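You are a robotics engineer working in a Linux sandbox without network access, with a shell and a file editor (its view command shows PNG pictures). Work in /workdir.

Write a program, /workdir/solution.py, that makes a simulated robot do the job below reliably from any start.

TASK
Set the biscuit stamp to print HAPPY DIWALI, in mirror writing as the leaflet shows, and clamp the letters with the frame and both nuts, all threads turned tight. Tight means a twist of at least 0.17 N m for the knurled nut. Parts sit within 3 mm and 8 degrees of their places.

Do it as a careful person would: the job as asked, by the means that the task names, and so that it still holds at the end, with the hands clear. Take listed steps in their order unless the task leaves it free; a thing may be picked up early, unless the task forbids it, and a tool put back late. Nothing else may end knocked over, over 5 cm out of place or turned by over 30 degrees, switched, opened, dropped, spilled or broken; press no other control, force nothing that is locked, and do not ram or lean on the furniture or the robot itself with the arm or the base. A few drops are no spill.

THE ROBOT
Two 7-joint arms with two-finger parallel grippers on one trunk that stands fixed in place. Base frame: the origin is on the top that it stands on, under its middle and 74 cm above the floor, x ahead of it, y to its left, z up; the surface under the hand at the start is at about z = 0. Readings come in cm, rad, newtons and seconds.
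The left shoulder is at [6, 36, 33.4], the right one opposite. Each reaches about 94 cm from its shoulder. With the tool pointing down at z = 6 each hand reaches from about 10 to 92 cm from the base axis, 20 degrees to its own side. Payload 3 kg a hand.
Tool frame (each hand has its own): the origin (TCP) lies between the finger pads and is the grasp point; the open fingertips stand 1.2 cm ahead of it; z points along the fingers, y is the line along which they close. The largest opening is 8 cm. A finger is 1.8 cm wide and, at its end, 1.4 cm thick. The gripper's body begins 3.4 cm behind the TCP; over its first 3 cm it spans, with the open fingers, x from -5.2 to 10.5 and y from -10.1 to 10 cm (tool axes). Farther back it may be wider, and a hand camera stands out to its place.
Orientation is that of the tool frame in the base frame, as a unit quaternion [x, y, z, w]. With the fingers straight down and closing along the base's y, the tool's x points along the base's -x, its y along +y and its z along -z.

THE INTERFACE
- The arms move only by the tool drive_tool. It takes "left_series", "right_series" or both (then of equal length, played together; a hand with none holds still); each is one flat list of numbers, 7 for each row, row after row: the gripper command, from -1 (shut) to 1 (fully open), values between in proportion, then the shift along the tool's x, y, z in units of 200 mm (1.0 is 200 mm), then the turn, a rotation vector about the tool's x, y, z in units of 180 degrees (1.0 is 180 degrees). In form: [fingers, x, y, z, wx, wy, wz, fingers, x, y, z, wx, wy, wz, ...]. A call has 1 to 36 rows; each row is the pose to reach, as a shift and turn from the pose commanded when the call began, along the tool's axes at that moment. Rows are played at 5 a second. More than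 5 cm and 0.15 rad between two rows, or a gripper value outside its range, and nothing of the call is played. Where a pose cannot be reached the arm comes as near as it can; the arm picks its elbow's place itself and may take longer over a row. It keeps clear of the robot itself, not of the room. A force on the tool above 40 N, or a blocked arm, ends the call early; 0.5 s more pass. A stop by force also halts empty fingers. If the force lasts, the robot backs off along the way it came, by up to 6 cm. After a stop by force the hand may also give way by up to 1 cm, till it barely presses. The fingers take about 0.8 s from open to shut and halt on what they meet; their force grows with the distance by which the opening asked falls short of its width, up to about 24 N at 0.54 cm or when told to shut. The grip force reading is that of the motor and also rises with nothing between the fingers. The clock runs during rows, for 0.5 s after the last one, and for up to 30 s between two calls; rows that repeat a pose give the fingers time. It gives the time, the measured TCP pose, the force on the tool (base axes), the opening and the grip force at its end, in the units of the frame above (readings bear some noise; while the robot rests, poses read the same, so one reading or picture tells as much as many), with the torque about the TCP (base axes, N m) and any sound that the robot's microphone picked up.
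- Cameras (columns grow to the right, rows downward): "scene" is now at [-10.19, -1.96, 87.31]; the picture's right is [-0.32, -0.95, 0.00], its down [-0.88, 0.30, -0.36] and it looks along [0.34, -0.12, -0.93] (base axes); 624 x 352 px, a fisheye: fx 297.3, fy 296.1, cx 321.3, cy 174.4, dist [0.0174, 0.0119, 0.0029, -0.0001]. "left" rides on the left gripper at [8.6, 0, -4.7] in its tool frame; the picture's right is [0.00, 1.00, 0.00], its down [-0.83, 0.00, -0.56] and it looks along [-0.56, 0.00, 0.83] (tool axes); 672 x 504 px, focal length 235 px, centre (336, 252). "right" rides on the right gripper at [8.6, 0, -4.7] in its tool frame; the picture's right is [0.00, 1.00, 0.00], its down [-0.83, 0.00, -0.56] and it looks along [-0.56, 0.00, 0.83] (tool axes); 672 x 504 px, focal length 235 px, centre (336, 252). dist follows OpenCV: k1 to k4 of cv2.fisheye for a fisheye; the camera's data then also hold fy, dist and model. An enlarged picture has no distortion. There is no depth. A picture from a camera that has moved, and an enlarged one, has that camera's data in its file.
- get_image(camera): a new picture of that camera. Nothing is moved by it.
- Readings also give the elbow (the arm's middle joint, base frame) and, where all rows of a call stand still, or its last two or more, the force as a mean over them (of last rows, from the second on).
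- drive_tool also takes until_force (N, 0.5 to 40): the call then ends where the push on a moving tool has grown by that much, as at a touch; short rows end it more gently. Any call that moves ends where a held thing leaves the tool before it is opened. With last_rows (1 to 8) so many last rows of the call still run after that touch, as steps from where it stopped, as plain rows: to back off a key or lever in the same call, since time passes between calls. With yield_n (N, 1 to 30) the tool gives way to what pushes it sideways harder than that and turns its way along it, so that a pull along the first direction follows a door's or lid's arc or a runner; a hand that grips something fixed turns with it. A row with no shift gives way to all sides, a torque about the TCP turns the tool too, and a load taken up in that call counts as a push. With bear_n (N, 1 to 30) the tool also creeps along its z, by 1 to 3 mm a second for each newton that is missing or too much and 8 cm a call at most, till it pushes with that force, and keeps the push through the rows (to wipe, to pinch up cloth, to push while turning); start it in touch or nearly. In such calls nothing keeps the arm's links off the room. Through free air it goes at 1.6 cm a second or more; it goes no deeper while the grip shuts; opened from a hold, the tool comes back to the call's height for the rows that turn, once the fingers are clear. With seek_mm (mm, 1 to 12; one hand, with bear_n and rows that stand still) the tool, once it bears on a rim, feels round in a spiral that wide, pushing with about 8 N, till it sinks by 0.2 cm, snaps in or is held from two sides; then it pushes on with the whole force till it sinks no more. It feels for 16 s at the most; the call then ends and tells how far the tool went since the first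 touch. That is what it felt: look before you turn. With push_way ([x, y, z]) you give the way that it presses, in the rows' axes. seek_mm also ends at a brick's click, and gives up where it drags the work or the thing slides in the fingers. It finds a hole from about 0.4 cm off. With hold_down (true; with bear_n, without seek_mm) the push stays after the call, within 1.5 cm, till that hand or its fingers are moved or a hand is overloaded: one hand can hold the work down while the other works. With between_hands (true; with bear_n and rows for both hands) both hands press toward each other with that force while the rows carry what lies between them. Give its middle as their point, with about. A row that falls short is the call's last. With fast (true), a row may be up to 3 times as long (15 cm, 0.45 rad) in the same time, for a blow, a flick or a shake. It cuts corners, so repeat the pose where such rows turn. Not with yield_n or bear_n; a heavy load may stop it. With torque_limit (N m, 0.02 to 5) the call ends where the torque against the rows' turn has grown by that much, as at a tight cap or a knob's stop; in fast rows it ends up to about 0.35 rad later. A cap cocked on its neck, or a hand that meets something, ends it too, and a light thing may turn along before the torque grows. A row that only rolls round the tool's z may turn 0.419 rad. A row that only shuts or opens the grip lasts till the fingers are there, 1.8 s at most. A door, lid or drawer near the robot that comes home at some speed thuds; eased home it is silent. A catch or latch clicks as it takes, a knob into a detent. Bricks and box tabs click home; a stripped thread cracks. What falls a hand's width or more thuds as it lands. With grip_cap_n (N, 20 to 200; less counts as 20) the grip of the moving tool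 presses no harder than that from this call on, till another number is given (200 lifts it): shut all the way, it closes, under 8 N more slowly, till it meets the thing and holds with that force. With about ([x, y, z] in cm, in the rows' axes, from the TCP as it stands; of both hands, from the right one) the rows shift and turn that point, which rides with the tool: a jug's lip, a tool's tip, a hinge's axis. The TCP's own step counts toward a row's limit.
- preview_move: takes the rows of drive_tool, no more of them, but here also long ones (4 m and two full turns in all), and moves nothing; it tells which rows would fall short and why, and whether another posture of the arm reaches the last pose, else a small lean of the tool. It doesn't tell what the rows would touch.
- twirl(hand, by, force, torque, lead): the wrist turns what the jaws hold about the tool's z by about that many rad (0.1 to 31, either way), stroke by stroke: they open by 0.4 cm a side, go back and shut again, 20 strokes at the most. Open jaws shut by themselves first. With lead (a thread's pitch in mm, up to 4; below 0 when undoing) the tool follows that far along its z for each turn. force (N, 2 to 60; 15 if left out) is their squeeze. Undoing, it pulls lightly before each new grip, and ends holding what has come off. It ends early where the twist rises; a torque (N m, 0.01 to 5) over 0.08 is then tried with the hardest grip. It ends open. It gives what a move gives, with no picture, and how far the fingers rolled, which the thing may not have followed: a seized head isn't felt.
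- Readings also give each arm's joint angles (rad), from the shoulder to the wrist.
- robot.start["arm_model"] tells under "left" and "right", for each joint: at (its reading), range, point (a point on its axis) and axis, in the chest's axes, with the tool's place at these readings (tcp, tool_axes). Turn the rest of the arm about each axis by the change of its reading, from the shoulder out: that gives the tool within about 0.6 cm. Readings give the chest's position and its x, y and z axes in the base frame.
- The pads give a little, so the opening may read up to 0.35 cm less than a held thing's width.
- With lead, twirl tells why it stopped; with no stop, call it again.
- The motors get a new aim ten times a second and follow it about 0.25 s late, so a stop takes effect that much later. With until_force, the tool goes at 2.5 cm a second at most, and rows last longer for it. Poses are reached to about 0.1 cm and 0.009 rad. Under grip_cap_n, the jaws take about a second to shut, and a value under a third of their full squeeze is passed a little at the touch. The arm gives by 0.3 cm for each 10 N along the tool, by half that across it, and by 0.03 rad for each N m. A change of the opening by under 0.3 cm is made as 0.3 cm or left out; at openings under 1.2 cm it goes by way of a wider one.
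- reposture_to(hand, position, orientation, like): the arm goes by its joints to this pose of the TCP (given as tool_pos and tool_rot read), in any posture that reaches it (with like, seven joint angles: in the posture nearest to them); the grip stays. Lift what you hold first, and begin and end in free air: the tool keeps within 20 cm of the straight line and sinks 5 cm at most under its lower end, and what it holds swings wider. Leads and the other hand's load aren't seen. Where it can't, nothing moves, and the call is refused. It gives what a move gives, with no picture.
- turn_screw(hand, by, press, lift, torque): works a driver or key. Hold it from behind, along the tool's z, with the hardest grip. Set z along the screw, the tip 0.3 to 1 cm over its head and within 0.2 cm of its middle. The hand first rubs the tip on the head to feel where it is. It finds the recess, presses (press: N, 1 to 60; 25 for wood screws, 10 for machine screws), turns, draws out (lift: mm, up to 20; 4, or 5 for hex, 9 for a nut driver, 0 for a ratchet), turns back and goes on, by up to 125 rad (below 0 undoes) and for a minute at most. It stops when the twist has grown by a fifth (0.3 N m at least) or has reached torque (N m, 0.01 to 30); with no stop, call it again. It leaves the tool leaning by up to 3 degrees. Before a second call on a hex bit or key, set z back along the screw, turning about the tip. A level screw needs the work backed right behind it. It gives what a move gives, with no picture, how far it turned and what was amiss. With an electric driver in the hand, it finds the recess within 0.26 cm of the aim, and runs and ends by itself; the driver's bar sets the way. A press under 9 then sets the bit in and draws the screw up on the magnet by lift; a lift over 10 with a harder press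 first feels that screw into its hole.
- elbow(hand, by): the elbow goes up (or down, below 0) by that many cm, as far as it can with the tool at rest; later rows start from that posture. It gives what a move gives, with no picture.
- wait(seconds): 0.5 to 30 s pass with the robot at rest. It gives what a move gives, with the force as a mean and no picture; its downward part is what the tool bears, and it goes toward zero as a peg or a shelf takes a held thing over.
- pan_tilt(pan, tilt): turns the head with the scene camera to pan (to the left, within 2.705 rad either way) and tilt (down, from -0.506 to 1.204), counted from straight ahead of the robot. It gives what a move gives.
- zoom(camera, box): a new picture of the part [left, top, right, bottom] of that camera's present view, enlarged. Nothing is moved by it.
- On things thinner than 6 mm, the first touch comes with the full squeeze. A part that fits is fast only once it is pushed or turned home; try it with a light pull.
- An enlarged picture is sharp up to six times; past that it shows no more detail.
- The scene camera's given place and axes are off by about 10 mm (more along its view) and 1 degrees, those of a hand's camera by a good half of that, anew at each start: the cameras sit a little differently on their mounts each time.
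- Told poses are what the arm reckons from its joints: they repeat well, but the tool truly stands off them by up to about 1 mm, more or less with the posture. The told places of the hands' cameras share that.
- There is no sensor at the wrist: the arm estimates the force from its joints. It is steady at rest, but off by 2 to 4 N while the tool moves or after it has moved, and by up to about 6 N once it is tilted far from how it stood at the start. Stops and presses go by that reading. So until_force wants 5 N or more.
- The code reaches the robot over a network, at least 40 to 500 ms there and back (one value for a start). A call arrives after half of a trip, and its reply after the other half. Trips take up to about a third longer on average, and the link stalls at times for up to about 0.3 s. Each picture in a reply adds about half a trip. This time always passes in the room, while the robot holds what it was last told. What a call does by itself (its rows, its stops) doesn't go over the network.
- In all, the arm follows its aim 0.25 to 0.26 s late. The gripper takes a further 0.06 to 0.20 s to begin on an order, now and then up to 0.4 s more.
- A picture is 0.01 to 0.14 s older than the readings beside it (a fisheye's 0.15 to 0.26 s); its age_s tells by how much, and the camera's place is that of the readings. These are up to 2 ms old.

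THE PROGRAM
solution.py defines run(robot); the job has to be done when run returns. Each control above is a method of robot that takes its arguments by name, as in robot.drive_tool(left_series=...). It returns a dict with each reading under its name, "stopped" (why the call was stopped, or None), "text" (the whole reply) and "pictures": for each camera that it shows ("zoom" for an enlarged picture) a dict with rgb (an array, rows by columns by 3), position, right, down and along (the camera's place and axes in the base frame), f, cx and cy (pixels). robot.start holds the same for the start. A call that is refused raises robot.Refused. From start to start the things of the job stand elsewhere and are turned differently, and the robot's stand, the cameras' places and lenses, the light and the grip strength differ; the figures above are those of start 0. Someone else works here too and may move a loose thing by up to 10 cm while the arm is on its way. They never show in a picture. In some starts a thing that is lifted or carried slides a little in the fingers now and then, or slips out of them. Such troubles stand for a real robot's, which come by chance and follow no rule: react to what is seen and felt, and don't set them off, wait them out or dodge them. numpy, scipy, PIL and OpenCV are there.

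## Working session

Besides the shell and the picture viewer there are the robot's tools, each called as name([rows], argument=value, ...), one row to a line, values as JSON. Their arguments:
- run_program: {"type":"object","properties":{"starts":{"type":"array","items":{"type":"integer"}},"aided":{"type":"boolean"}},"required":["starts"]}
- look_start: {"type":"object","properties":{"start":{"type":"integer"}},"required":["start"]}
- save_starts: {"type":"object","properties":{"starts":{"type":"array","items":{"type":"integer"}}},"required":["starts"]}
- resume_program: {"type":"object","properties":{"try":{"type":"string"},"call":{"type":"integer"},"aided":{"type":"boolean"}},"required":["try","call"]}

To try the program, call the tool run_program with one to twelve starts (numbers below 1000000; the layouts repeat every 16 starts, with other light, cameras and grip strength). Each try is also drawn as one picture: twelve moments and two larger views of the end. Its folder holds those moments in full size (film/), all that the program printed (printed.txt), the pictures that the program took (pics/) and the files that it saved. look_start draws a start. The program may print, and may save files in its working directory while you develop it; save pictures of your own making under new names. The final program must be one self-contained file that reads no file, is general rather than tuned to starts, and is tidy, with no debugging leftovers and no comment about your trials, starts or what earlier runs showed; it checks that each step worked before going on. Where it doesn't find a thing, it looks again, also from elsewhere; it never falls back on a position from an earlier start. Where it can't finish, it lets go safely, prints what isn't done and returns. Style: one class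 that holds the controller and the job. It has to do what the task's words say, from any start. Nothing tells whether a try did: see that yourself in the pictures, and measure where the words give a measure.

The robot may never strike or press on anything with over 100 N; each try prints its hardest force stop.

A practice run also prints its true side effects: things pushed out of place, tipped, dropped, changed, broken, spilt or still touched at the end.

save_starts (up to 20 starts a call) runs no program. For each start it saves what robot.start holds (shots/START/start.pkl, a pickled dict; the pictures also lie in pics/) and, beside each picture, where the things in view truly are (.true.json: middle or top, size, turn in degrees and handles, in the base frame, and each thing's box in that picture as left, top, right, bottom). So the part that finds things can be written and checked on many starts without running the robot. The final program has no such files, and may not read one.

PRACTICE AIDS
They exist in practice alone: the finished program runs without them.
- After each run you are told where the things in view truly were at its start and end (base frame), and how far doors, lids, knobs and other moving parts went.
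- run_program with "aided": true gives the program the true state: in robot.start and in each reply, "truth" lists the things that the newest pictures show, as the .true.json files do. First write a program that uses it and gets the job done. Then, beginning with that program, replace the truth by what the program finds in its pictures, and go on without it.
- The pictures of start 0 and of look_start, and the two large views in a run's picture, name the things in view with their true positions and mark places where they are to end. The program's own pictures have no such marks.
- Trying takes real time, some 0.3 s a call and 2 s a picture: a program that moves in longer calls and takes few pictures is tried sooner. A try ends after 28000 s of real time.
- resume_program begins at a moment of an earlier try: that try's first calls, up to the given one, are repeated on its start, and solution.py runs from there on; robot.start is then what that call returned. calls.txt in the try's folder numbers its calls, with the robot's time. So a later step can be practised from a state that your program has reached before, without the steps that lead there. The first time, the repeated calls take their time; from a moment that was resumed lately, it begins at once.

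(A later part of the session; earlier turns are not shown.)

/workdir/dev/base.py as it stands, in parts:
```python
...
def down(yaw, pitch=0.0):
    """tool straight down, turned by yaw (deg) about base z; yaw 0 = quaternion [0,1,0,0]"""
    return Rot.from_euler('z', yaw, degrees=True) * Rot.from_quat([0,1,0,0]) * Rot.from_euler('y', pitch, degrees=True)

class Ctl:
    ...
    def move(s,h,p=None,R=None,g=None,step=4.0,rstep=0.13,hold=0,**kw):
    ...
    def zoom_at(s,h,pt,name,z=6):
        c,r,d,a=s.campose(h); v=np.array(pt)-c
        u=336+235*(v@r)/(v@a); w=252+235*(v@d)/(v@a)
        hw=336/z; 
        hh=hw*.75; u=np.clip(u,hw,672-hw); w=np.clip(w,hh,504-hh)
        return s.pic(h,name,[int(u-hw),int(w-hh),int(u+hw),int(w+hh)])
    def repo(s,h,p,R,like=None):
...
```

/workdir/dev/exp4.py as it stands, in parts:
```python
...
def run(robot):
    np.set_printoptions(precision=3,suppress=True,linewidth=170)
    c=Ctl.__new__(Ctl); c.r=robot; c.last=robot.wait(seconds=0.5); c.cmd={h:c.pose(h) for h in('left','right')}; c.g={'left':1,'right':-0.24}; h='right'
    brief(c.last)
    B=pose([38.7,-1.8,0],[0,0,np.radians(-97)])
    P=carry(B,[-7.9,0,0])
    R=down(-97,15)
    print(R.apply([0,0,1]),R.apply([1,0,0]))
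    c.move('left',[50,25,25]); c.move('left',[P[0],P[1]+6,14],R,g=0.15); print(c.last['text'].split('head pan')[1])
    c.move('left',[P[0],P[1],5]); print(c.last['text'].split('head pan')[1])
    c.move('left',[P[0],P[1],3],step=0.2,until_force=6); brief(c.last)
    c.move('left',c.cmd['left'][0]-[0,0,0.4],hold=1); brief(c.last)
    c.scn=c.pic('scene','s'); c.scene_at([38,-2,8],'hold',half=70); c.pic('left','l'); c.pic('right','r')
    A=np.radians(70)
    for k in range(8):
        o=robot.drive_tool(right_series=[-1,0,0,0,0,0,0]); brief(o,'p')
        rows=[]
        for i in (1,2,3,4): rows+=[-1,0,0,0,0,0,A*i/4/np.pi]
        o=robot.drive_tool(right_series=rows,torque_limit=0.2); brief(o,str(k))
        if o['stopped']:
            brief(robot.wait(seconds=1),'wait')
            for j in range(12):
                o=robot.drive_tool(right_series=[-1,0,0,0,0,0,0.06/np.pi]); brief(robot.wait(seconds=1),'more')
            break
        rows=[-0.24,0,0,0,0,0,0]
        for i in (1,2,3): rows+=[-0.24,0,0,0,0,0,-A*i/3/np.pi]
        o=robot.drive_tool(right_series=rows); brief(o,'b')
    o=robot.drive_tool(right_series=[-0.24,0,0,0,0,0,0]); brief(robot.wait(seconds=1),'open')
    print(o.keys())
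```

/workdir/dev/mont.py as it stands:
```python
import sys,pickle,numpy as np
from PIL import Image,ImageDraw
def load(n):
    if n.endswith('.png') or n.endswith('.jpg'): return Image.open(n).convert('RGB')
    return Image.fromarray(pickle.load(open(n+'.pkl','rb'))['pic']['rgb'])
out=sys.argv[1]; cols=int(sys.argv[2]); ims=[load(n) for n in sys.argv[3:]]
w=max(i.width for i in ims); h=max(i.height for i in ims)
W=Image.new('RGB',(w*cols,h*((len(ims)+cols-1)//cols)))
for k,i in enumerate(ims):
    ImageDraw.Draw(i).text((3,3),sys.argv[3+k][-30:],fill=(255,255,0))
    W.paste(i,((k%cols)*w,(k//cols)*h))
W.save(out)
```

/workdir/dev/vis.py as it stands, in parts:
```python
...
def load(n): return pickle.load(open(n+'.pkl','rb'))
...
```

resume_program(try="012_start0", call=73, aided=true)

```text
start 0: the program ran to its end; ended at 259 s after 48 calls; force stops 0; side effects: none; picture: runs/013_start0/film.png
truly, at the start (base frame, cm): stamp block middle [38.3, -1.8, 1.9], turned -90.0 degrees; letter h tile middle [37.4, 29.3, 1.6], turned -90.0 degrees; letter a tile middle [49.2, 2.1, 1.2], turned -8.0 degrees; letter p tile middle [30.5, 22.1, 1.6], turned -21.0 degrees; letter y tile middle [36.0, -21.6, 1.6], turned -90.0 degrees; letter d tile middle [26.2, -4.2, 1.2], turned 49.0 degrees; letter i tile middle [47.0, 28.2, 1.6], turned 136.0 degrees; letter a tile middle [37.4, 24.1, 1.6], turned -90.0 degrees; letter l tile middle [25.0, -38.0, 1.2], turned -32.0 degrees; letter i tile middle [48.3, 7.8, 1.2], turned 30.0 degrees; teal frame middle [23.9, -27.5, 1.7], turned -1.0 degrees; knurled nut middle [44.1, -29.2, 0.9], turned -140.0 degrees; letter e tile middle [43.6, 29.3, 1.6], turned -90.0 degrees; stamp leaflet middle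 [62.1, -1.2, 13.3], turned -89.0 degrees; letter tray middle [37.4, 24.1, 0.7], turned -90.0 degrees; frame tray middle [38.8, -23.8, 0.8], turned -90.0 degrees
truly, at the end (base frame, cm): stamp block middle [45.0, -9.2, 1.9], turned 177.0 degrees; letter h tile middle [37.4, 29.3, 1.6], turned -90.0 degrees; letter a tile middle [52.7, -15.0, 1.2], turned -93.0 degrees; letter p tile middle [30.5, 22.1, 1.6], turned -21.0 degrees; letter p tile middle [25.6, 11.0, 1.2], turned 112.0 degrees; letter y tile middle [48.4, -11.6, 3.0], turned 177.0 degrees; letter d tile middle [26.2, -4.2, 1.2], turned 49.0 degrees; letter i tile middle [47.0, 28.2, 1.6], turned 136.0 degrees; letter w tile middle [23.0, -15.3, 1.2], turned 172.0 degrees; letter l tile middle [25.0, -38.0, 1.2], turned -32.0 degrees; letter i tile middle [48.3, 7.8, 1.2], turned 30.0 degrees; teal frame middle [23.5, -27.9, 1.7], turned -4.0 degrees; knurled nut middle [37.8, -8.9, 3.3], turned 123.0 degrees; frame tray middle [38.8, -24.7, 0.8], turned -91.0 degrees; letter t tile middle [36.0, -26.8, 1.6], turned -91.0 degrees; letter tray middle [37.4, 24.1, 0.7], turned -90.0 degrees
ight hand): the torque grew by the amount asked; th [([43.7, -5.0], -147.0), (3.3, 164.0)]
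wait 226.7 [37.75, -9.15, 4.13] yaw 118.4 F [-1.4, 3.8, 0.9] Mz 0.19 w 2.38 LF [-2.3, 2.7, 0.3] |  [([43.7, -5.1], -147.0), (3.3, 164.0)]
more 229.1 [37.76, -9.17, 4.13] yaw 115.3 F [-0.2, 2.4, 0.7] Mz 0.21 w 2.38 LF [-2.3, 2.7, 0.3] |  [([43.9, -5.4], -151.0), (3.3, 160.0)]
more 231.6 [37.77, -9.17, 4.13] yaw 111.4 F [0.2, 2.3, 0.6] Mz 0.22 w 2.38 LF [-2.3, 2.4, 0.1] |  [([44.1, -5.8], -154.0), (3.3, 157.0)]
more 234.0 [37.74, -9.15, 4.13] yaw 108.6 F [-1.5, 4.4, 0.6] Mz 0.23 w 2.38 LF [-2.1, 2.8, 0.3] |  [([44.3, -6.2], -157.0), (3.3, 154.0)]
more 236.5 [37.75, -9.16, 4.13] yaw 104.6 F [-0.8, 3.5, 2.2] Mz 0.1 w 2.38 LF [-1.9, 2.6, 0.2] |  [([44.5, -6.6], -161.0), (3.3, 150.0)]
more 238.9 [37.73, -9.16, 4.13] yaw 101.4 F [-0.9, 3.6, 2.1] Mz 0.31 w 2.38 LF [-2.1, 2.7, 0.2] |  [([44.6, -7.0], -164.0), (3.3, 147.0)]
more 241.4 [37.74, -9.14, 4.13] yaw 98.0 F [-0.7, 4.4, 2.1] Mz 0.17 w 2.38 LF [-2.2, 2.7, 0.3] |  [([44.7, -7.4], -168.0), (3.3, 143.0)]
more 243.8 [37.75, -9.14, 4.13] yaw 94.5 F [-2.5, 3.7, 2.5] Mz 0.21 w 2.38 LF [-2.2, 3.0, 0.3] |  [([44.8, -7.8], -171.0), (3.3, 140.0)]
more 246.3 [37.74, -9.12, 4.13] yaw 91.1 F [-1.8, 3.8, 3.1] Mz 0.27 w 2.38 LF [-2.2, 2.7, 0.2] |  [([44.9, -8.2], -175.0), (3.3, 136.0)]
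more 248.8 [37.75, -9.14, 4.13] yaw 87.6 F [-1.6, 2.8, 1.2] Mz 0.13 w 2.38 LF [-2.2, 2.8, 0.3] |  [([44.9, -8.7], -178.0), (3.3, 133.0)]
more 251.2 [37.76, -9.17, 4.11] yaw 84.2 F [-2.9, 2.3, 1.7] Mz 0.14 w 2.38 LF [-2.1, 2.5, 0.1] |  [([44.9, -9.2], 178.0), (3.3, 129.0)]
more 253.7 [37.74, -9.13, 4.12] yaw 81.2 F [-3.2, 4.4, 1.7] Mz 0.23 w 2.38 LF [-2.2, 2.7, 0.3] |  [([44.9, -9.2], 178.0), (3.3, 126.0)]
more 256.1 [37.78, -9.1, 4.12] yaw 77.7 F [-2.3, 3.4, 1.3] Mz 0.29 w 2.38 LF [-2.1, 2.6, 0.3] |  [([45.0, -9.2], 177.0), (3.3, 123.0)]
open 258.8 [37.76, -9.2, 4.1] yaw 77.1 F [-2.4, 2.5, 1.6] Mz 0.21 w 3.06 LF [-2.1, 2.7, 0.2] |  [([45.0, -9.2], 177.0), (3.3, 123.0)]
dict_keys(['stopped', 'text', 'time_s', 'left_tool_pos', 'left_tool_rot', 'left_force', 'left_mean force', 'left_torque', 'left_gripper_width', 'left_gripper_force', 'left_joint angles', 'left_elbow', 'right_tool_pos', 'right_tool_rot', 'right_force', 'right_mean force', 'right_torque', 'right_gripper_width', 'right_gripper_force', 'right_joint angles', 'right_elbow', "right joints allow a turn about the tool's z of", 'chest position', 'chest axes', 'head pan, tilt', 'truth', 'pictures'])
```

```bash
cd /workdir; cut -c1-220 runs/013_start0/printed.txt | head -30; cd runs/013_start0; python ../../dev/mont.py /tmp/a.png 3 hold l r
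```

```text
 201.7 [37.82, -9.01, 4.22] yaw 134.1 F [-2.4, 1.5, 0.3] Mz 0.09 w 3.06 LF [-1.3, 1.6, 0.5] |  [([38.7, -1.8], -97.0), (3.4, 19.0)]
[ 0.032  0.257 -0.966] [0.118 0.959 0.259]
left -> [50. 25. 25.] at [50.   24.95 25.03] rot err 0.0045 F [0.0, 0.3, 0.1] w 7.99 stop None pics [] t 202.9
left -> [39.66 12.04 14.  ] at [39.63 12.01 13.93] rot err 0.0041 F [-1.9, 1.4, 0.0] w 4.61 stop None pics [] t 206.3
, tilt: [-0.002, 1.002]
left -> [39.66  6.04  5.  ] at [39.7   6.14  5.05] rot err 0.0129 F [-1.2, 4.6, 3.9] w 4.61 stop None pics [] t 207.6
, tilt: [-0.002, 1.002]
left -> [39.66  6.04  3.  ] at [39.69  6.11  4.95] rot err 0.0128 F [-1.5, 3.1, 1.4] w 4.61 stop stopped in row 1 (left hand): the force on the tool changed by as much as was asked (hand on the other arm); the commanded 
 208.4 [37.79, -9.14, 4.14] yaw 133.8 F [-2.4, 0.3, 0.7] Mz -0.03 w 3.06 LF [-1.5, 3.1, 1.4] | stopped in row 1 (left hand): the force on the tool changed by as much [([38.7, -1.8], -97.0), (3.4, 19.0)]
left -> [39.69  6.11  4.55] at [39.73  6.06  4.66] rot err 0.0062 F [-1.7, 4.3, 3.3] w 4.61 stop None pics [] t 209.4
 209.4 [37.76, -9.19, 4.05] yaw 133.7 F [-2.1, -0.5, -1.7] Mz 0.06 w 3.06 LF [-1.7, 4.3, 3.3] |  [([38.7, -1.8], -97.0), (3.4, 19.0)]
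p 211.5 [37.76, -9.21, 4.09] yaw 133.5 F [-2.0, -0.8, 0.9] Mz 0.18 w 2.41 LF [-1.5, 4.5, 3.2] |  [([38.5, -2.0], -97.0), (3.4, 18.0)]
0 213.0 [37.81, -9.18, 4.07] yaw 63.8 F [-1.2, 2.4, 1.2] Mz 0.18 w 2.41 LF [-2.5, 1.8, 1.6] |  [([38.7, -1.9], -97.0), (3.4, -52.0)]
b 214.7 [37.8, -9.21, 4.08] yaw 133.8 F [-0.8, 0.9, 0.8] Mz 0.02 w 3.02 LF [-4.0, 4.5, 2.1] |  [([38.7, -1.9], -97.0), (3.4, -52.0)]
p 215.7 [37.81, -9.22, 4.08] yaw 133.3 F [-2.1, 1.1, 1.2] Mz 0.12 w 2.41 LF [-3.0, 4.6, 1.6] |  [([38.6, -2.0], -97.0), (3.4, -52.0)]
1 217.1 [37.77, -9.2, 4.06] yaw 63.8 F [-1.3, 3.1, 1.0] Mz 0.2 w 2.41 LF [-1.8, 2.4, 0.4] |  [([38.7, -2.0], -97.0), (3.3, -122.0)]
b 218.8 [37.83, -9.24, 4.14] yaw 133.8 F [-0.4, 1.8, -0.5] Mz -0.15 w 3.02 LF [-2.0, 4.3, 1.3] |  [([38.7, -2.0], -97.0), (3.3, -122.0)]
p 219.9 [37.83, -9.22, 4.1] yaw 133.6 F [0.5, 2.0, 0.3] Mz 0.04 w 2.38 LF [-2.5, 4.5, 1.0] |  [([38.7, -2.0], -97.0), (3.3, -122.0)]
2 221.3 [37.81, -9.15, 4.11] yaw 63.9 F [-1.3, 4.1, 0.1] Mz 0.28 w 2.38 LF [-1.6, 2.4, 0.0] |  [([43.5, -4.6], -142.0), (3.3, 169.0)]
b 222.9 [37.79, -9.27, 4.11] yaw 133.8 F [-1.6, 1.5, 1.7] Mz 0.0 w 3.06 LF [-2.2, 5.8, 0.4] |  [([43.5, -4.6], -141.0), (3.3, 169.0)]
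p 224.0 [37.78, -9.22, 4.11] yaw 133.6 F [-0.1, 1.5, 1.4] Mz -0.07 w 2.41 LF [-2.8, 4.8, 1.4] |  [([43.4, -4.7], -141.0), (3.3, 169.0)]
3 225.1 [37.72, -9.12, 4.13] yaw 118.5 F [-0.7, 3.5, 0.3] Mz 0.16 w 2.38 LF [-2.3, 2.6, 0.3] | stopped in row 3 (right hand): the torque grew by the amount asked; th [([43.7, -5.0], -147.0), (3.3, 164.0)]
wait 226.7 [37.75, -9.15, 4.13] yaw 118.4 F [-1.4, 3.8, 0.9] Mz 0.19 w 2.38 LF [-2.3, 2.7, 0.3] |  [([43.7, -5.1], -147.0), (3.3, 164.0)]
more 229.1 [37.76, -9.17, 4.13] yaw 115.3 F [-0.2, 2.4, 0.7] Mz 0.21 w 2.38 LF [-2.3, 2.7, 0.3] |  [([43.9, -5.4], -151.0), (3.3, 160.0)]
more 231.6 [37.77, -9.17, 4.13] yaw 111.4 F [0.2, 2.3, 0.6] Mz 0.22 w 2.38 LF [-2.3, 2.4, 0.1] |  [([44.1, -5.8], -154.0), (3.3, 157.0)]
more 234.0 [37.74, -9.15, 4.13] yaw 108.6 F [-1.5, 4.4, 0.6] Mz 0.23 w 2.38 LF [-2.1, 2.8, 0.3] |  [([44.3, -6.2], -157.0), (3.3, 154.0)]
more 236.5 [37.75, -9.16, 4.13] yaw 104.6 F [-0.8, 3.5, 2.2] Mz 0.1 w 2.38 LF [-1.9, 2.6, 0.2] |  [([44.5, -6.6], -161.0), (3.3, 150.0)]
more 238.9 [37.73, -9.16, 4.13] yaw 101.4 F [-0.9, 3.6, 2.1] Mz 0.31 w 2.38 LF [-2.1, 2.7, 0.2] |  [([44.6, -7.0], -164.0), (3.3, 147.0)]
more 241.4 [37.74, -9.14, 4.13] yaw 98.0 F [-0.7, 4.4, 2.1] Mz 0.17 w 2.38 LF [-2.2, 2.7, 0.3] |  [([44.7, -7.4], -168.0), (3.3, 143.0)]
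more 243.8 [37.75, -9.14, 4.13] yaw 94.5 F [-2.5, 3.7, 2.5] Mz 0.21 w 2.38 LF [-2.2, 3.0, 0.3] |  [([44.8, -7.8], -171.0), (3.3, 140.0)]
```

View /tmp/a.png

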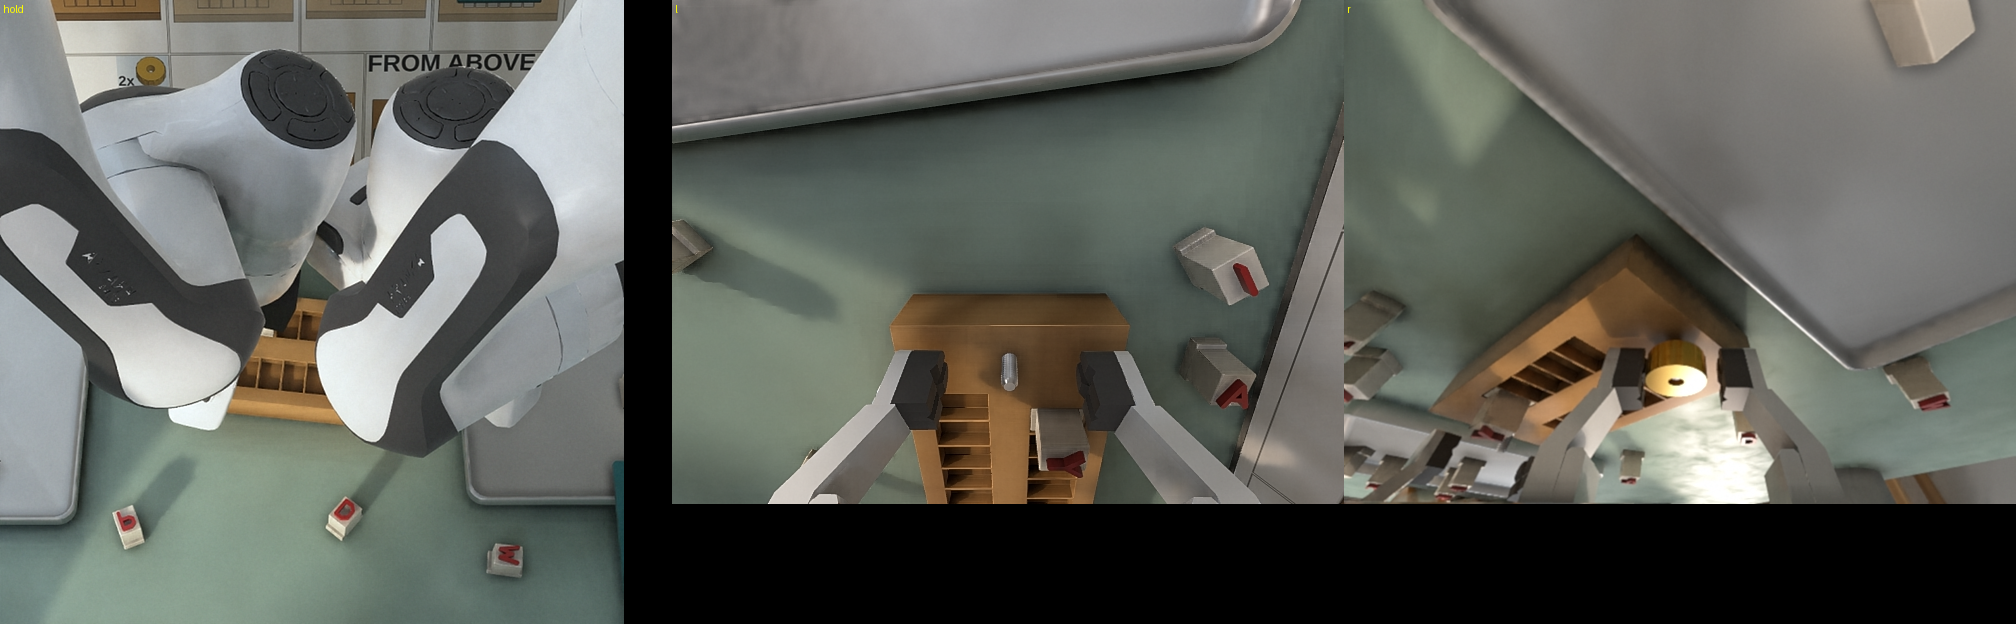

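```bash
cd /workdir; sed -i 's/R=down(-97,15)/R=down(-97,-15)/' dev/exp4.py; cat dev/base.py dev/vis.py dev/exp4.py > solution.py
```

```text
(no output)
```

resume_program(try="012_start0", call=73, aided=true)

```text
start 0: the program ran to its end; ended at 257 s after 45 calls; force stops 0; side effects: stamp block is still touched; picture: runs/014_start0/film.png
truly, at the start (base frame, cm): stamp block middle [38.3, -1.8, 1.9], turned -90.0 degrees; letter h tile middle [37.4, 29.3, 1.6], turned -90.0 degrees; letter a tile middle [49.2, 2.1, 1.2], turned -8.0 degrees; letter p tile middle [30.5, 22.1, 1.6], turned -21.0 degrees; letter y tile middle [36.0, -21.6, 1.6], turned -90.0 degrees; letter d tile middle [26.2, -4.2, 1.2], turned 49.0 degrees; letter i tile middle [47.0, 28.2, 1.6], turned 136.0 degrees; letter a tile middle [37.4, 24.1, 1.6], turned -90.0 degrees; letter l tile middle [25.0, -38.0, 1.2], turned -32.0 degrees; letter i tile middle [48.3, 7.8, 1.2], turned 30.0 degrees; teal frame middle [23.9, -27.5, 1.7], turned -1.0 degrees; knurled nut middle [44.1, -29.2, 0.9], turned -140.0 degrees; letter e tile middle [43.6, 29.3, 1.6], turned -90.0 degrees; stamp leaflet middle [62.1, -1.2, 13.3], turned -89.0 degrees; letter tray middle [37.4, 24.1, 0.7], turned -90.0 degrees; frame tray middle [38.8, -23.8, 0.8], turned -90.0 degrees
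truly, at the end (base frame, cm): stamp block middle [39.7, -2.0, 1.9], turned -105.0 degrees; letter h tile middle [37.4, 29.3, 1.6], turned -90.0 degrees; letter a tile middle [49.2, 2.1, 1.2], turned -8.0 degrees; letter p tile middle [30.5, 22.1, 1.6], turned -21.0 degrees; letter p tile middle [25.6, 11.0, 1.2], turned 112.0 degrees; letter y tile middle [42.8, 0.8, 3.0], turned -105.0 degrees; letter d tile middle [26.2, -4.2, 1.2], turned 49.0 degrees; letter i tile middle [47.0, 28.2, 1.6], turned 136.0 degrees; letter w tile middle [23.0, -15.3, 1.2], turned 172.0 degrees; letter a tile middle [37.4, 24.1, 1.6], turned -90.0 degrees; letter l tile middle [25.0, -38.0, 1.2], turned -32.0 degrees; letter i tile middle [48.3, 7.8, 1.2], turned 30.0 degrees; teal frame middle [23.6, -27.5, 1.7], turned -2.0 degrees; knurled nut middle [37.8, -8.9, 3.3], turned -167.0 degrees; frame tray middle [38.8, -23.8, 0.8], turned -90.0 degrees; letter t tile middle [36.0, -26.0, 1.6], turned -90.0 degrees
ight hand): the torque grew by the amount asked; th [([38.2, -1.7], -94.0), (3.3, -156.0)]
wait 224.0 [37.8, -9.05, 4.24] yaw 98.8 F [-2.7, 0.6, 1.1] Mz 0.09 w 2.38 LF [-0.5, 0.6, 1.2] |  [([38.2, -1.7], -94.0), (3.3, -155.0)]
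more 226.4 [37.78, -9.02, 4.24] yaw 95.4 F [-2.1, 2.7, 1.1] Mz 0.28 w 2.38 LF [-0.1, 0.1, 1.4] |  [([38.5, -1.7], -96.0), (3.3, -158.0)]
more 228.9 [37.74, -9.02, 4.24] yaw 91.8 F [-2.9, 3.4, 2.2] Mz 0.22 w 2.38 LF [-0.3, 0.2, 1.2] |  [([38.9, -1.8], -99.0), (3.3, -161.0)]
more 231.3 [37.8, -9.04, 4.24] yaw 88.4 F [-1.3, 1.4, 2.1] Mz 0.2 w 2.38 LF [-0.4, 0.3, 1.5] |  [([39.3, -1.9], -102.0), (3.3, -165.0)]
more 233.8 [37.77, -9.03, 4.24] yaw 85.4 F [-1.6, 3.4, 0.8] Mz 0.4 w 2.38 LF [-0.3, 0.5, 1.4] |  [([39.6, -1.9], -105.0), (3.3, -167.0)]
more 236.2 [37.72, -9.01, 4.24] yaw 82.1 F [-3.8, 2.1, 2.8] Mz 0.44 w 2.38 LF [2.0, 0.4, 1.9] |  [([39.7, -1.9], -106.0), (3.3, -168.0)]
more 238.7 [37.74, -9.03, 4.24] yaw 78.6 F [-4.8, 3.2, 2.1] Mz 0.28 w 2.41 LF [1.9, 0.5, 1.5] |  [([39.7, -1.9], -106.0), (3.3, -168.0)]
more 241.2 [37.75, -9.06, 4.24] yaw 74.7 F [-3.1, 4.4, 2.2] Mz 0.31 w 2.41 LF [1.5, 0.5, 1.6] |  [([39.7, -1.9], -106.0), (3.3, -168.0)]
more 243.6 [37.78, -9.05, 4.23] yaw 71.2 F [-1.6, 3.6, 2.5] Mz 0.22 w 2.41 LF [1.2, 0.2, 1.3] |  [([39.7, -2.0], -105.0), (3.3, -168.0)]
more 246.1 [37.76, -9.04, 4.23] yaw 67.8 F [-0.7, 4.1, 2.7] Mz 0.21 w 2.41 LF [0.2, 0.3, 1.6] |  [([39.7, -2.0], -105.0), (3.3, -168.0)]
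more 248.5 [37.82, -9.04, 4.23] yaw 64.5 F [-0.5, 3.3, 3.1] Mz 0.2 w 2.41 LF [0.5, 0.0, 1.5] |  [([39.8, -2.0], -105.0), (3.3, -167.0)]
more 251.0 [37.81, -9.05, 4.23] yaw 60.9 F [-1.7, 1.8, 2.2] Mz 0.18 w 2.38 LF [0.4, 0.2, 1.3] |  [([39.8, -2.0], -105.0), (3.3, -167.0)]
more 253.4 [37.78, -9.01, 4.23] yaw 57.8 F [-1.7, 3.6, 1.7] Mz 0.35 w 2.38 LF [0.4, 0.0, 1.4] |  [([39.7, -2.0], -105.0), (3.3, -168.0)]
open 256.6 [37.78, -9.01, 4.22] yaw 57.2 F [-0.7, 2.4, 1.8] Mz 0.23 w 3.06 LF [0.0, 0.0, 1.5] |  [([39.7, -2.0], -105.0), (3.3, -167.0)]
dict_keys(['stopped', 'text', 'time_s', 'left_tool_pos', 'left_tool_rot', 'left_force', 'left_mean force', 'left_torque', 'left_gripper_width', 'left_gripper_force', 'left_joint angles', 'left_elbow', 'right_tool_pos', 'right_tool_rot', 'right_force', 'right_mean force', 'right_torque', 'right_gripper_width', 'right_gripper_force', 'right_joint angles', 'right_elbow', "right joints allow a turn about the tool's z of", 'chest position', 'chest axes', 'head pan, tilt', 'truth', 'pictures'])
```

```bash
cd /workdir; cut -c1-220 runs/014_start0/printed.txt | head -20; cd runs/014_start0; python ../../dev/mont.py /tmp/a.png 3 hold l r
```

```text
 201.7 [37.82, -9.01, 4.22] yaw 134.1 F [-2.4, 1.5, 0.3] Mz 0.09 w 3.06 LF [-1.3, 1.6, 0.5] |  [([38.7, -1.8], -97.0), (3.4, 19.0)]
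[-0.032 -0.257 -0.966] [ 0.118  0.959 -0.259]
left -> [50. 25. 25.] at [49.95 25.   24.96] rot err 0.0045 F [0.0, 0.8, 0.0] w 7.99 stop None pics [] t 202.9
left -> [39.66 12.04 14.  ] at [39.66 11.95 13.98] rot err 0.0039 F [-0.4, 0.6, 0.1] w 4.61 stop None pics [] t 206.3
, tilt: [-0.002, 1.002]
left -> [39.66  6.04  5.  ] at [39.68  6.06  4.97] rot err 0.003 F [0.1, 0.6, 1.2] w 4.61 stop None pics [] t 207.6
, tilt: [-0.002, 1.002]
left -> [39.66  6.04  3.  ] at [39.7   6.    3.82] rot err 0.003 F [-0.5, 0.9, 1.6] w 4.61 stop stopped in row 8 (left hand): the force on the tool changed by as much as was asked; the commanded pose now lies on the row'
 209.8 [37.82, -9.02, 4.22] yaw 134.1 F [-2.1, 1.7, 1.4] Mz 0.15 w 3.06 LF [-0.5, 0.9, 1.6] | stopped in row 8 (left hand): the force on the tool changed by as much [([38.7, -1.7], -97.0), (3.4, 19.0)]
left -> [39.7   6.    3.42] at [39.74  5.99  3.81] rot err 0.0035 F [-2.1, 1.3, 11.7] w 4.64 stop None pics [] t 210.8
 210.8 [37.82, -9.01, 4.23] yaw 134.1 F [-2.0, 1.7, 1.4] Mz 0.14 w 3.06 LF [-2.1, 1.3, 11.7] |  [([38.7, -1.7], -97.0), (3.4, 19.0)]
p 212.8 [37.84, -9.0, 4.25] yaw 134.1 F [-1.3, 3.2, 1.9] Mz 0.15 w 2.41 LF [-2.2, 0.3, 12.0] |  [([38.6, -1.8], -97.0), (3.4, 18.0)]
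0 214.3 [37.77, -9.02, 4.23] yaw 64.2 F [-2.2, 2.4, 1.2] Mz 0.2 w 2.41 LF [-1.8, 0.3, 11.7] |  [([38.7, -1.8], -97.0), (3.3, -52.0)]
b 215.9 [37.79, -8.99, 4.25] yaw 134.8 F [-3.0, 3.5, 0.8] Mz 0.25 w 3.02 LF [-2.3, 0.3, 11.8] |  [([38.7, -1.8], -97.0), (3.3, -52.0)]
p 216.9 [37.8, -8.98, 4.25] yaw 134.4 F [-1.9, 4.6, 0.7] Mz 0.21 w 2.41 LF [-1.6, -0.2, 11.8] |  [([38.6, -1.8], -97.0), (3.3, -53.0)]
1 218.4 [37.8, -9.0, 4.23] yaw 63.8 F [-2.2, 4.0, 1.7] Mz 0.06 w 2.41 LF [-1.2, -1.2, 11.2] |  [([38.7, -1.8], -97.0), (3.3, -123.0)]
b 219.8 [37.79, -9.04, 4.25] yaw 134.6 F [-1.3, 1.4, 2.6] Mz 0.21 w 2.99 LF [-1.5, -0.5, 11.8] |  [([38.7, -1.8], -97.0), (3.3, -123.0)]
p 221.1 [37.82, -9.0, 4.25] yaw 134.4 F [-0.8, 2.1, 1.5] Mz 0.16 w 2.38 LF [-1.6, -0.8, 12.0] |  [([38.7, -1.8], -97.0), (3.3, -123.0)]
2 222.3 [37.8, -9.06, 4.24] yaw 98.6 F [-2.5, 1.5, 1.4] Mz 0.16 w 2.38 LF [-1.1, 1.3, 3.3] | stopped in row 4 (right hand): the torque grew by the amount asked; th [([38.2, -1.7], -94.0), (3.3, -156.0)]
wait 224.0 [37.8, -9.05, 4.24] yaw 98.8 F [-2.7, 0.6, 1.1] Mz 0.09 w 2.38 LF [-0.5, 0.6, 1.2] |  [([38.2, -1.7], -94.0), (3.3, -155.0)]
```

View /tmp/a.png

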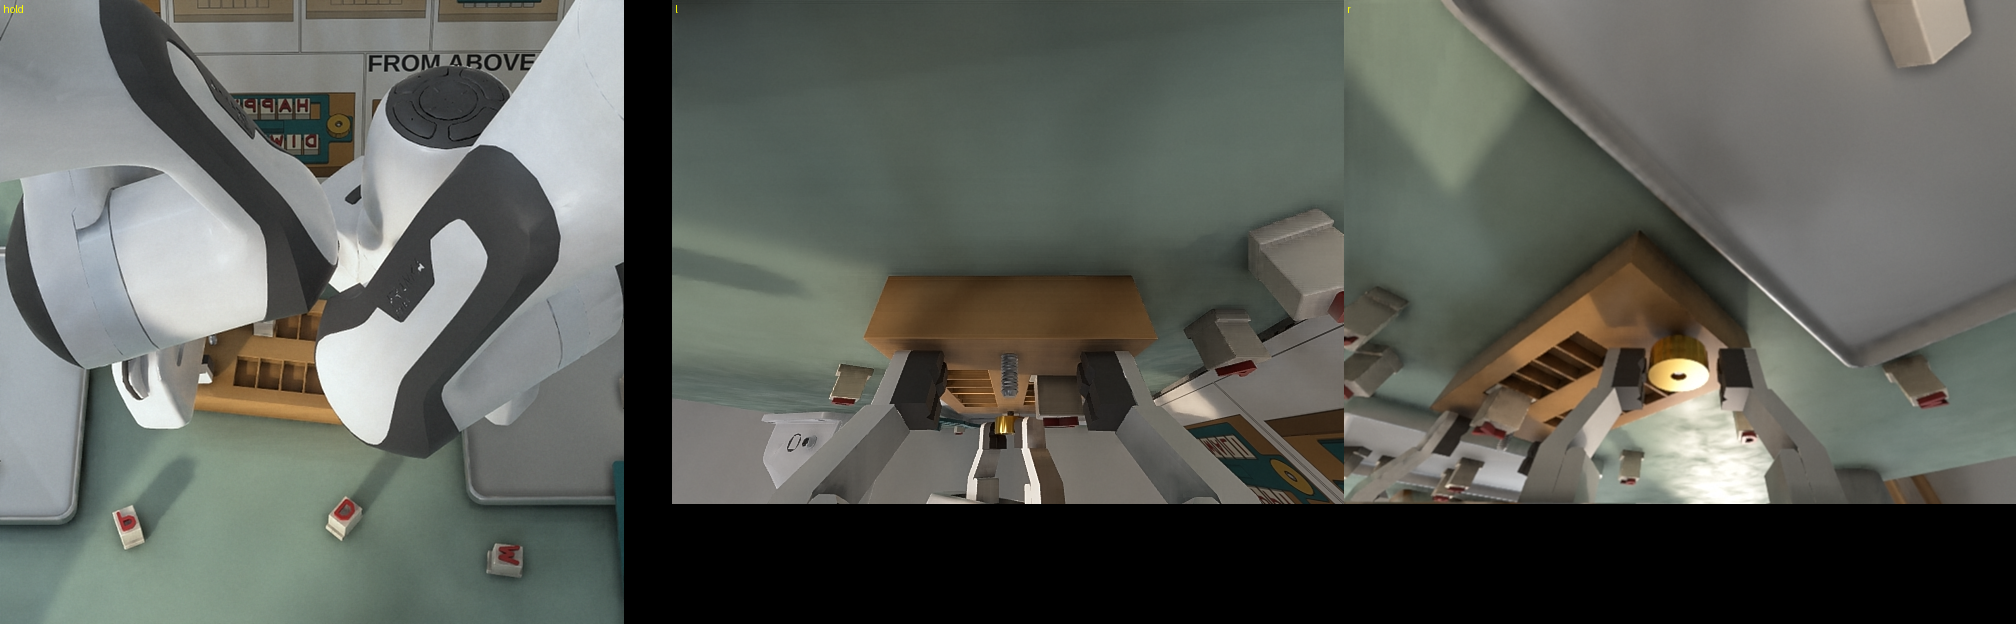

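```bash
cd /workdir
python - <<'E'
import sys; sys.path.insert(0,'dev')
from vis import *
for s in (2,13):
    seen={}
    for i in '01':
        for j in '0123':
            for t in load(f'data/{s}/s{i}{j}')['truth']: seen[(t['name'],tuple(t['centre']))]=t
    for t in seen.values():
        if 'nut' in t['name'] or 'tray' in t['name'] or t['tilt']>3: print(s,t)
E
cat > dev/exp5.py <<'E'
def near(c,name,P):
    o=c.r.get_image(camera='right'); L=[t for t in o['truth'] if name in t['name']]
    return min(L,key=lambda t:np.linalg.norm(np.array(t['centre'][:2])-P[:2])) if L else None
def run(robot):
    np.set_printoptions(precision=3,suppress=True,linewidth=170)
    c=Ctl(robot); h='right'
    B=[t for t in robot.start['truth'] if 'block' in t['name']][0]
    p=c.cmd[h][0].copy(); p[2]=38
    c.move(h,p); c.move(h,[40,-20,30]); 
    if abs(B['yaw']+90)>4:
        c.move(h,[30,-12,12]); t=near(c,'nut',np.array([29,-11])); P=np.array(t['centre']); print(t)
        c.move(h,[P[0],P[1],4],g=-1,hold=2); c.zoom_at(h,P,'d0',z=2.5)
        c.move(h,[P[0],P[1],2],step=0.2,until_force=6)
        c.move(h,c.cmd[h][0]-[0,0,0.15],hold=1)
        c.move(h,c.cmd[h][0]+[2,-2,0],step=0.3); c.move(h,c.cmd[h][0]+[0,0,5]); c.zoom_at(h,P,'d1',z=2.5); print(near(c,'nut',P))
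        for yaw,pitch,roll in ((180,-30,0),(180,-45,0),(0,-30,0),(180,45,0),(180,60,0),(90,0,30),(90,0,45)):
            R=down(yaw,pitch)*Rot.from_euler('x',roll,degrees=True)
            if not c.repo(h,[20,-4,14] if pitch>0 else [22,-14,14],R): continue
            p=c.cmd[h][0].copy(); p[2]=0.5
            c.move(h,p,step=0.3,until_force=6); print('   touch',yaw,pitch,roll,c.last['right_tool_pos'],c.last['right_torque'])
            p[2]=14; c.move(h,p)
E
cat dev/base.py dev/vis.py dev/exp5.py > solution.py
```

```text
2 {'name': 'letter tray', 'centre': [38.8, 27.7, 0.7], 'size': [18.5, 23.0, 1.4], 'yaw': -90.0, 'tilt': 0, 'foot_top_z': [0.0, 1.4]}
2 {'name': 'frame tray', 'centre': [38.8, -18.8, 0.8], 'size': [21.5, 23.0, 1.6], 'yaw': -90.0, 'tilt': 0, 'foot_top_z': [0.0, 1.6]}Traceback (most recent call last):
  File "<stdin>", line 9, in <module>
KeyError: 'tilt'
```

```bash
cd /workdir; python - <<'E'
s=open('dev/exp5.py').read()
s=s.replace("((180,-30,0),(180,-45,0),(0,-30,0),(180,45,0),(180,60,0),(90,0,30),(90,0,45))","((90,-25,0),(90,-45,0),(-90,45,0),(-90,60,0),(-90,75,0),(0,0,30),(0,0,45))")
s=s.replace("[20,-4,14] if pitch>0 else [22,-14,14]","[22,-4,14]").replace("if abs(B['yaw']+90)>4:","if True:")
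open('dev/exp5.py','w').write(s)
import sys; sys.path.insert(0,'dev')
from vis import *
from base import *
for a in ((90,-25,0),(-90,45,0),(0,0,30)): print((down(a[0],a[1])*Rot.from_euler('x',a[2],degrees=True)).as_matrix().round(2))
for s in (2,13):
    seen={}
    for i in '01':
        for j in '0123':
            for t in load(f'data/{s}/s{i}{j}')['truth']: seen[(t['name'],tuple(t['centre']))]=t
    for t in seen.values():
        if 'nut' in t['name'] or 'tray' in t['name'] or t.get('tilt',0)>3: print(s,t)
E
cat dev/base.py dev/vis.py dev/exp5.py > solution.py
```

```text
[[-0.   -1.    0.  ]
 [-0.91  0.    0.42]
 [-0.42  0.   -0.91]]
[[-0.    1.   -0.  ]
 [ 0.71  0.    0.71]
 [ 0.71  0.   -0.71]]
[[-1.    0.    0.  ]
 [ 0.    0.87 -0.5 ]
 [-0.   -0.5  -0.87]]
2 {'name': 'letter tray', 'centre': [38.8, 27.7, 0.7], 'size': [18.5, 23.0, 1.4], 'yaw': -90.0, 'tilt': 0, 'foot_top_z': [0.0, 1.4]}
2 {'name': 'frame tray', 'centre': [38.8, -18.8, 0.8], 'size': [21.5, 23.0, 1.6], 'yaw': -90.0, 'tilt': 0, 'foot_top_z': [0.0, 1.6]}
2 {'name': 'knurled nut', 'centre': [28.7, 0.3, 0.5], 'size': [2.5, 2.5, 1.0], 'yaw': 0.0, 'tilt': 0, 'foot_top_z': [0.0, 1.1]}
2 {'name': 'knurled nut', 'centre': [29.6, -10.3, 0.9], 'size': [2.5, 2.5, 1.0], 'yaw': 57.0, 'tilt': 0, 'foot_top_z': [0.4, 1.5]}
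13 {'name': 'letter w tile', 'centre': [20.1, -23.9, 0.8], 'size': [1.5, 2.4, 2.4], 'yaw': -2.0, 'tilt': 90, 'foot_top_z': [0.0, 1.5]}
13 {'name': 'knurled nut', 'centre': [24.7, -14.7, 0.9], 'size': [2.5, 2.5, 1.0], 'yaw': 159.0, 'tilt': 0, 'foot_top_z': [0.4, 1.5]}
13 {'name': 'knurled nut', 'centre': [34.0, -32.4, 0.9], 'size': [2.5, 2.5, 1.0], 'yaw': -175.0, 'tilt': 0, 'foot_top_z': [0.4, 1.5]}
13 {'name': 'letter tray', 'centre': [34.6, 24.1, 0.7], 'size': [18.5, 23.0, 1.4], 'yaw': -90.0, 'tilt': 0, 'foot_top_z': [0.0, 1.4]}
```

run_program(starts=[2], aided=true)

```text
start 2: the program ran to its end; ended at 98 s after 38 calls; force stops 0; side effects: none; picture: runs/015_start2/film.png
truly, at the start (base frame, cm): stamp block middle [38.8, 4.1, 1.9], turned -83.0 degrees; letter h tile middle [38.8, 32.9, 1.6], turned -90.0 degrees; letter a tile middle [47.3, 26.7, 1.6], turned -26.0 degrees; letter p tile middle [49.0, 14.8, 1.2], turned 173.0 degrees; letter p tile middle [9.6, 19.8, 1.2], turned -71.0 degrees; letter d tile middle [33.0, 43.0, 1.2], turned 168.0 degrees; letter i tile middle [28.0, 6.4, 1.2], turned -117.0 degrees; letter a tile middle [38.8, 27.7, 1.6], turned -90.0 degrees; letter l tile middle [40.1, -31.3, 1.2], turned -6.0 degrees; letter i tile middle [29.4, 14.7, 1.2], turned 93.0 degrees; teal frame middle [44.8, -18.8, 2.3], turned -90.0 degrees; knurled nut middle [28.7, 0.3, 0.5], turned 0.0 degrees; knurled nut middle [29.6, -10.3, 0.9], turned 57.0 degrees; stamp leaflet middle [63.3, 8.2, 13.3], turned -90.0 degrees; letter e tile middle [45.0, 32.9, 1.6], turned -90.0 degrees; letter tray middle [38.8, 27.7, 0.7], turned -90.0 degrees
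truly, at the end (base frame, cm): stamp block middle [38.8, 4.1, 1.9], turned -83.0 degrees; letter h tile middle [38.8, 32.9, 1.6], turned -90.0 degrees; letter a tile middle [47.3, 26.7, 1.6], turned -26.0 degrees; letter p tile middle [49.0, 14.8, 1.2], turned 173.0 degrees; letter p tile middle [9.6, 19.8, 1.2], turned -71.0 degrees; letter y tile middle [36.0, -16.6, 1.6], turned -90.0 degrees; letter d tile middle [33.0, 43.0, 1.2], turned 168.0 degrees; letter i tile middle [28.0, 6.4, 1.2], turned -117.0 degrees; letter w tile middle [25.3, -26.9, 1.2], turned -73.0 degrees; letter a tile middle [38.8, 27.7, 1.6], turned -90.0 degrees; letter l tile middle [40.1, -31.3, 1.2], turned -6.0 degrees; letter i tile middle [29.4, 14.7, 1.2], turned 93.0 degrees; teal frame middle [44.8, -18.8, 2.3], turned -90.0 degrees; knurled nut middle [28.7, 0.3, 0.5], turned 0.0 degrees; knurled nut middle [31.3, -11.8, 0.9], turned 57.0 degrees; letter t tile middle [36.0, -21.0, 1.6], turned -90.0 degrees
6 -3.07 13.49] rot err 2.3323 F [-0.3, 0.6, 0.2] w 0.0 stop stopped in row 4 (right hand): the arm was blocked; the commanded pose is now the measured one pics [] t 46.2
repo right [22, -4, 14] at [20.55, -3.18, 13.48] [-0.756, 0.672, 1.321, 2.789, -2.119, 0.117, 0.077] t 47.4 stopped (right hand): the arm was blocked (forearm on something outside); the commanded pose is now the measured one
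right -> [22.  -4.   0.5] at [11.24  6.51 12.4 ] rot err 2.3055 F [-1.0, -1.3, 0.8] w 0.0 stop None pics [] t 57.6
   touch -90 60 0 [11.24, 6.51, 12.4] [0.05, -0.23, -0.32]
right -> [22. -4. 14.] at [19.82 -2.55 13.51] rot err 2.3022 F [-1.8, -0.8, 0.5] w 0.0 stop stopped in row 4 (right hand): the arm was blocked; the commanded pose is now the measured one pics [] t 59.2
repo right [22, -4, 14] at [19.98, -2.31, 13.61] [-0.738, 0.709, 1.325, 2.793, -2.047, 0.154, 0.051] t 60.5 stopped (right hand): the arm was blocked (forearm on something outside); the commanded pose is now the measured one
right -> [22.  -4.   0.5] at [10.09  6.6  15.97] rot err 2.3873 F [-0.7, -1.7, -0.2] w 0.0 stop None pics [] t 70.8
   touch -90 75 0 [10.09, 6.6, 15.97] [0.38, -0.26, -0.25]
right -> [22. -4. 14.] at [19.26 -1.82 13.79] rot err 2.3821 F [0.0, -1.0, -0.2] w 0.0 stop stopped in row 4 (right hand): the arm was blocked (forearm on something outside); the commanded pose is now the measured one pics [] t 73.2
repo right [22, -4, 14] at [22.04, -3.99, 13.99] [-0.653, -0.23, 1.862, 2.522, 0.026, 1.042, 1.147] t 76.9 None
right -> [22.  -4.   0.5] at [21.98 -4.04  1.72] rot err 0.002 F [2.1, -0.3, 3.1] w 0.0 stop stopped in row 7 (right hand): the force on the tool changed by as much as was asked; the commanded pose now lies on the row's line, as far along as the tool got pics [] t 86.6
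   touch 0 0 30 [21.98, -4.04, 1.72] [0.42, 0.15, -0.46]
right -> [22. -4. 14.] at [22.   -3.94 13.99] rot err 0.0063 F [2.6, -0.3, 0.1] w 0.0 stop None pics [] t 88.1
repo right [22, -4, 14] at [22.0, -4.05, 13.97] [-0.778, -0.518, 2.018, 2.34, 0.148, 1.325, 1.021] t 89.3 None
right -> [22.  -4.   0.5] at [21.98 -3.93  4.06] rot err 0.0062 F [1.6, 0.2, 3.0] w 0.0 stop stopped in row 35 (right hand): the force on the tool changed by as much as was asked; the commanded pose now lies on the row's line, as far along as the tool got pics [] t 97.0
   touch 0 0 45 [21.98, -3.93, 4.06] [0.33, 0.12, -0.21]
right -> [22. -4. 14.] at [22.05 -4.06 14.01] rot err 0.0 F [2.2, 0.4, 0.7] w 0.0 stop None pics [] t 98.3
```

```bash
cd /workdir/runs/015_start2; cut -c1-130 printed.txt | head -14; grep touch printed.txt;  python ../../dev/mont.py /tmp/a.png 2 d0 d1
```

```text
right -> [54.24 -7.28 38.  ] at [54.2  -7.28 37.98] rot err 0.0 F [0.4, -0.7, -0.5] w 8.0 stop None pics [] t 1.0
right -> [ 40. -20.  30.] at [ 39.96 -19.99  29.98] rot err 0.0028 F [1.3, -0.8, 2.0] w 8.0 stop None pics [] t 2.8
right -> [ 30. -12.  12.] at [ 29.94 -11.98  11.99] rot err 0.002 F [0.7, -1.0, -0.5] w 8.0 stop None pics [] t 4.8
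{'name': 'knurled nut', 'centre': [29.6, -10.3, 0.9], 'size': [2.5, 2.5, 1.0], 'yaw': 57.0, 'tilt': 0, 'foot_top_z': [0.4, 1.5]}
right -> [ 29.6 -10.3   4. ] at [ 29.57 -10.27   3.97] rot err 0.0045 F [0.8, 0.1, 1.6] w 0.0 stop None pics [] t 6.5
right -> [ 29.6 -10.3   2. ] at [ 29.59 -10.3    2.67] rot err 0.0045 F [-0.4, -1.1, 1.5] w 0.0 stop stopped in row 9 (right hand)
right -> [ 29.59 -10.3    2.52] at [ 29.6  -10.3    2.66] rot err 0.0 F [-0.8, -1.6, 4.4] w 0.0 stop None pics [] t 10.1
right -> [ 31.59 -12.3    2.52] at [ 31.56 -12.22   2.67] rot err 0.0057 F [-2.0, 1.4, 6.7] w 0.0 stop None pics [] t 12.7
right -> [ 31.59 -12.3    7.52] at [ 31.6  -12.37   7.5 ] rot err 0.0028 F [0.5, -1.3, 0.0] w 0.0 stop None pics [] t 13.8
{'name': 'knurled nut', 'centre': [31.3, -11.8, 0.9], 'size': [2.5, 2.5, 1.0], 'yaw': 57.0, 'tilt': 0, 'foot_top_z': [0.4, 1.5]}
repo right [22, -4, 14] at [22.04, -4.05, 14.03] [-0.672, 0.19, 1.325, 2.803, -1.745, -0.169, 0.822] t 17.1 None
right -> [22.  -4.   0.5] at [22.02 -4.02  1.51] rot err 0.0001 F [-1.5, -1.8, 0.4] w 0.0 stop stopped in row 8 (right hand): the 
   touch 90 -25 0 [22.02, -4.02, 1.51] [0.04, -0.27, -0.11]
right -> [22. -4. 14.] at [21.96 -3.99 13.96] rot err 0.0023 F [-0.2, -1.2, 0.5] w 0.0 stop None pics [] t 28.5
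   touch 90 -25 0 [22.02, -4.02, 1.51] [0.04, -0.27, -0.11]
   touch 90 -45 0 [21.38, -5.44, 12.95] [0.12, -0.22, -0.19]
   touch -90 45 0 [14.3, 6.12, 9.71] [0.19, 0.03, -0.28]
   touch -90 60 0 [11.24, 6.51, 12.4] [0.05, -0.23, -0.32]
   touch -90 75 0 [10.09, 6.6, 15.97] [0.38, -0.26, -0.25]
   touch 0 0 30 [21.98, -4.04, 1.72] [0.42, 0.15, -0.46]
   touch 0 0 45 [21.98, -3.93, 4.06] [0.33, 0.12, -0.21]
```

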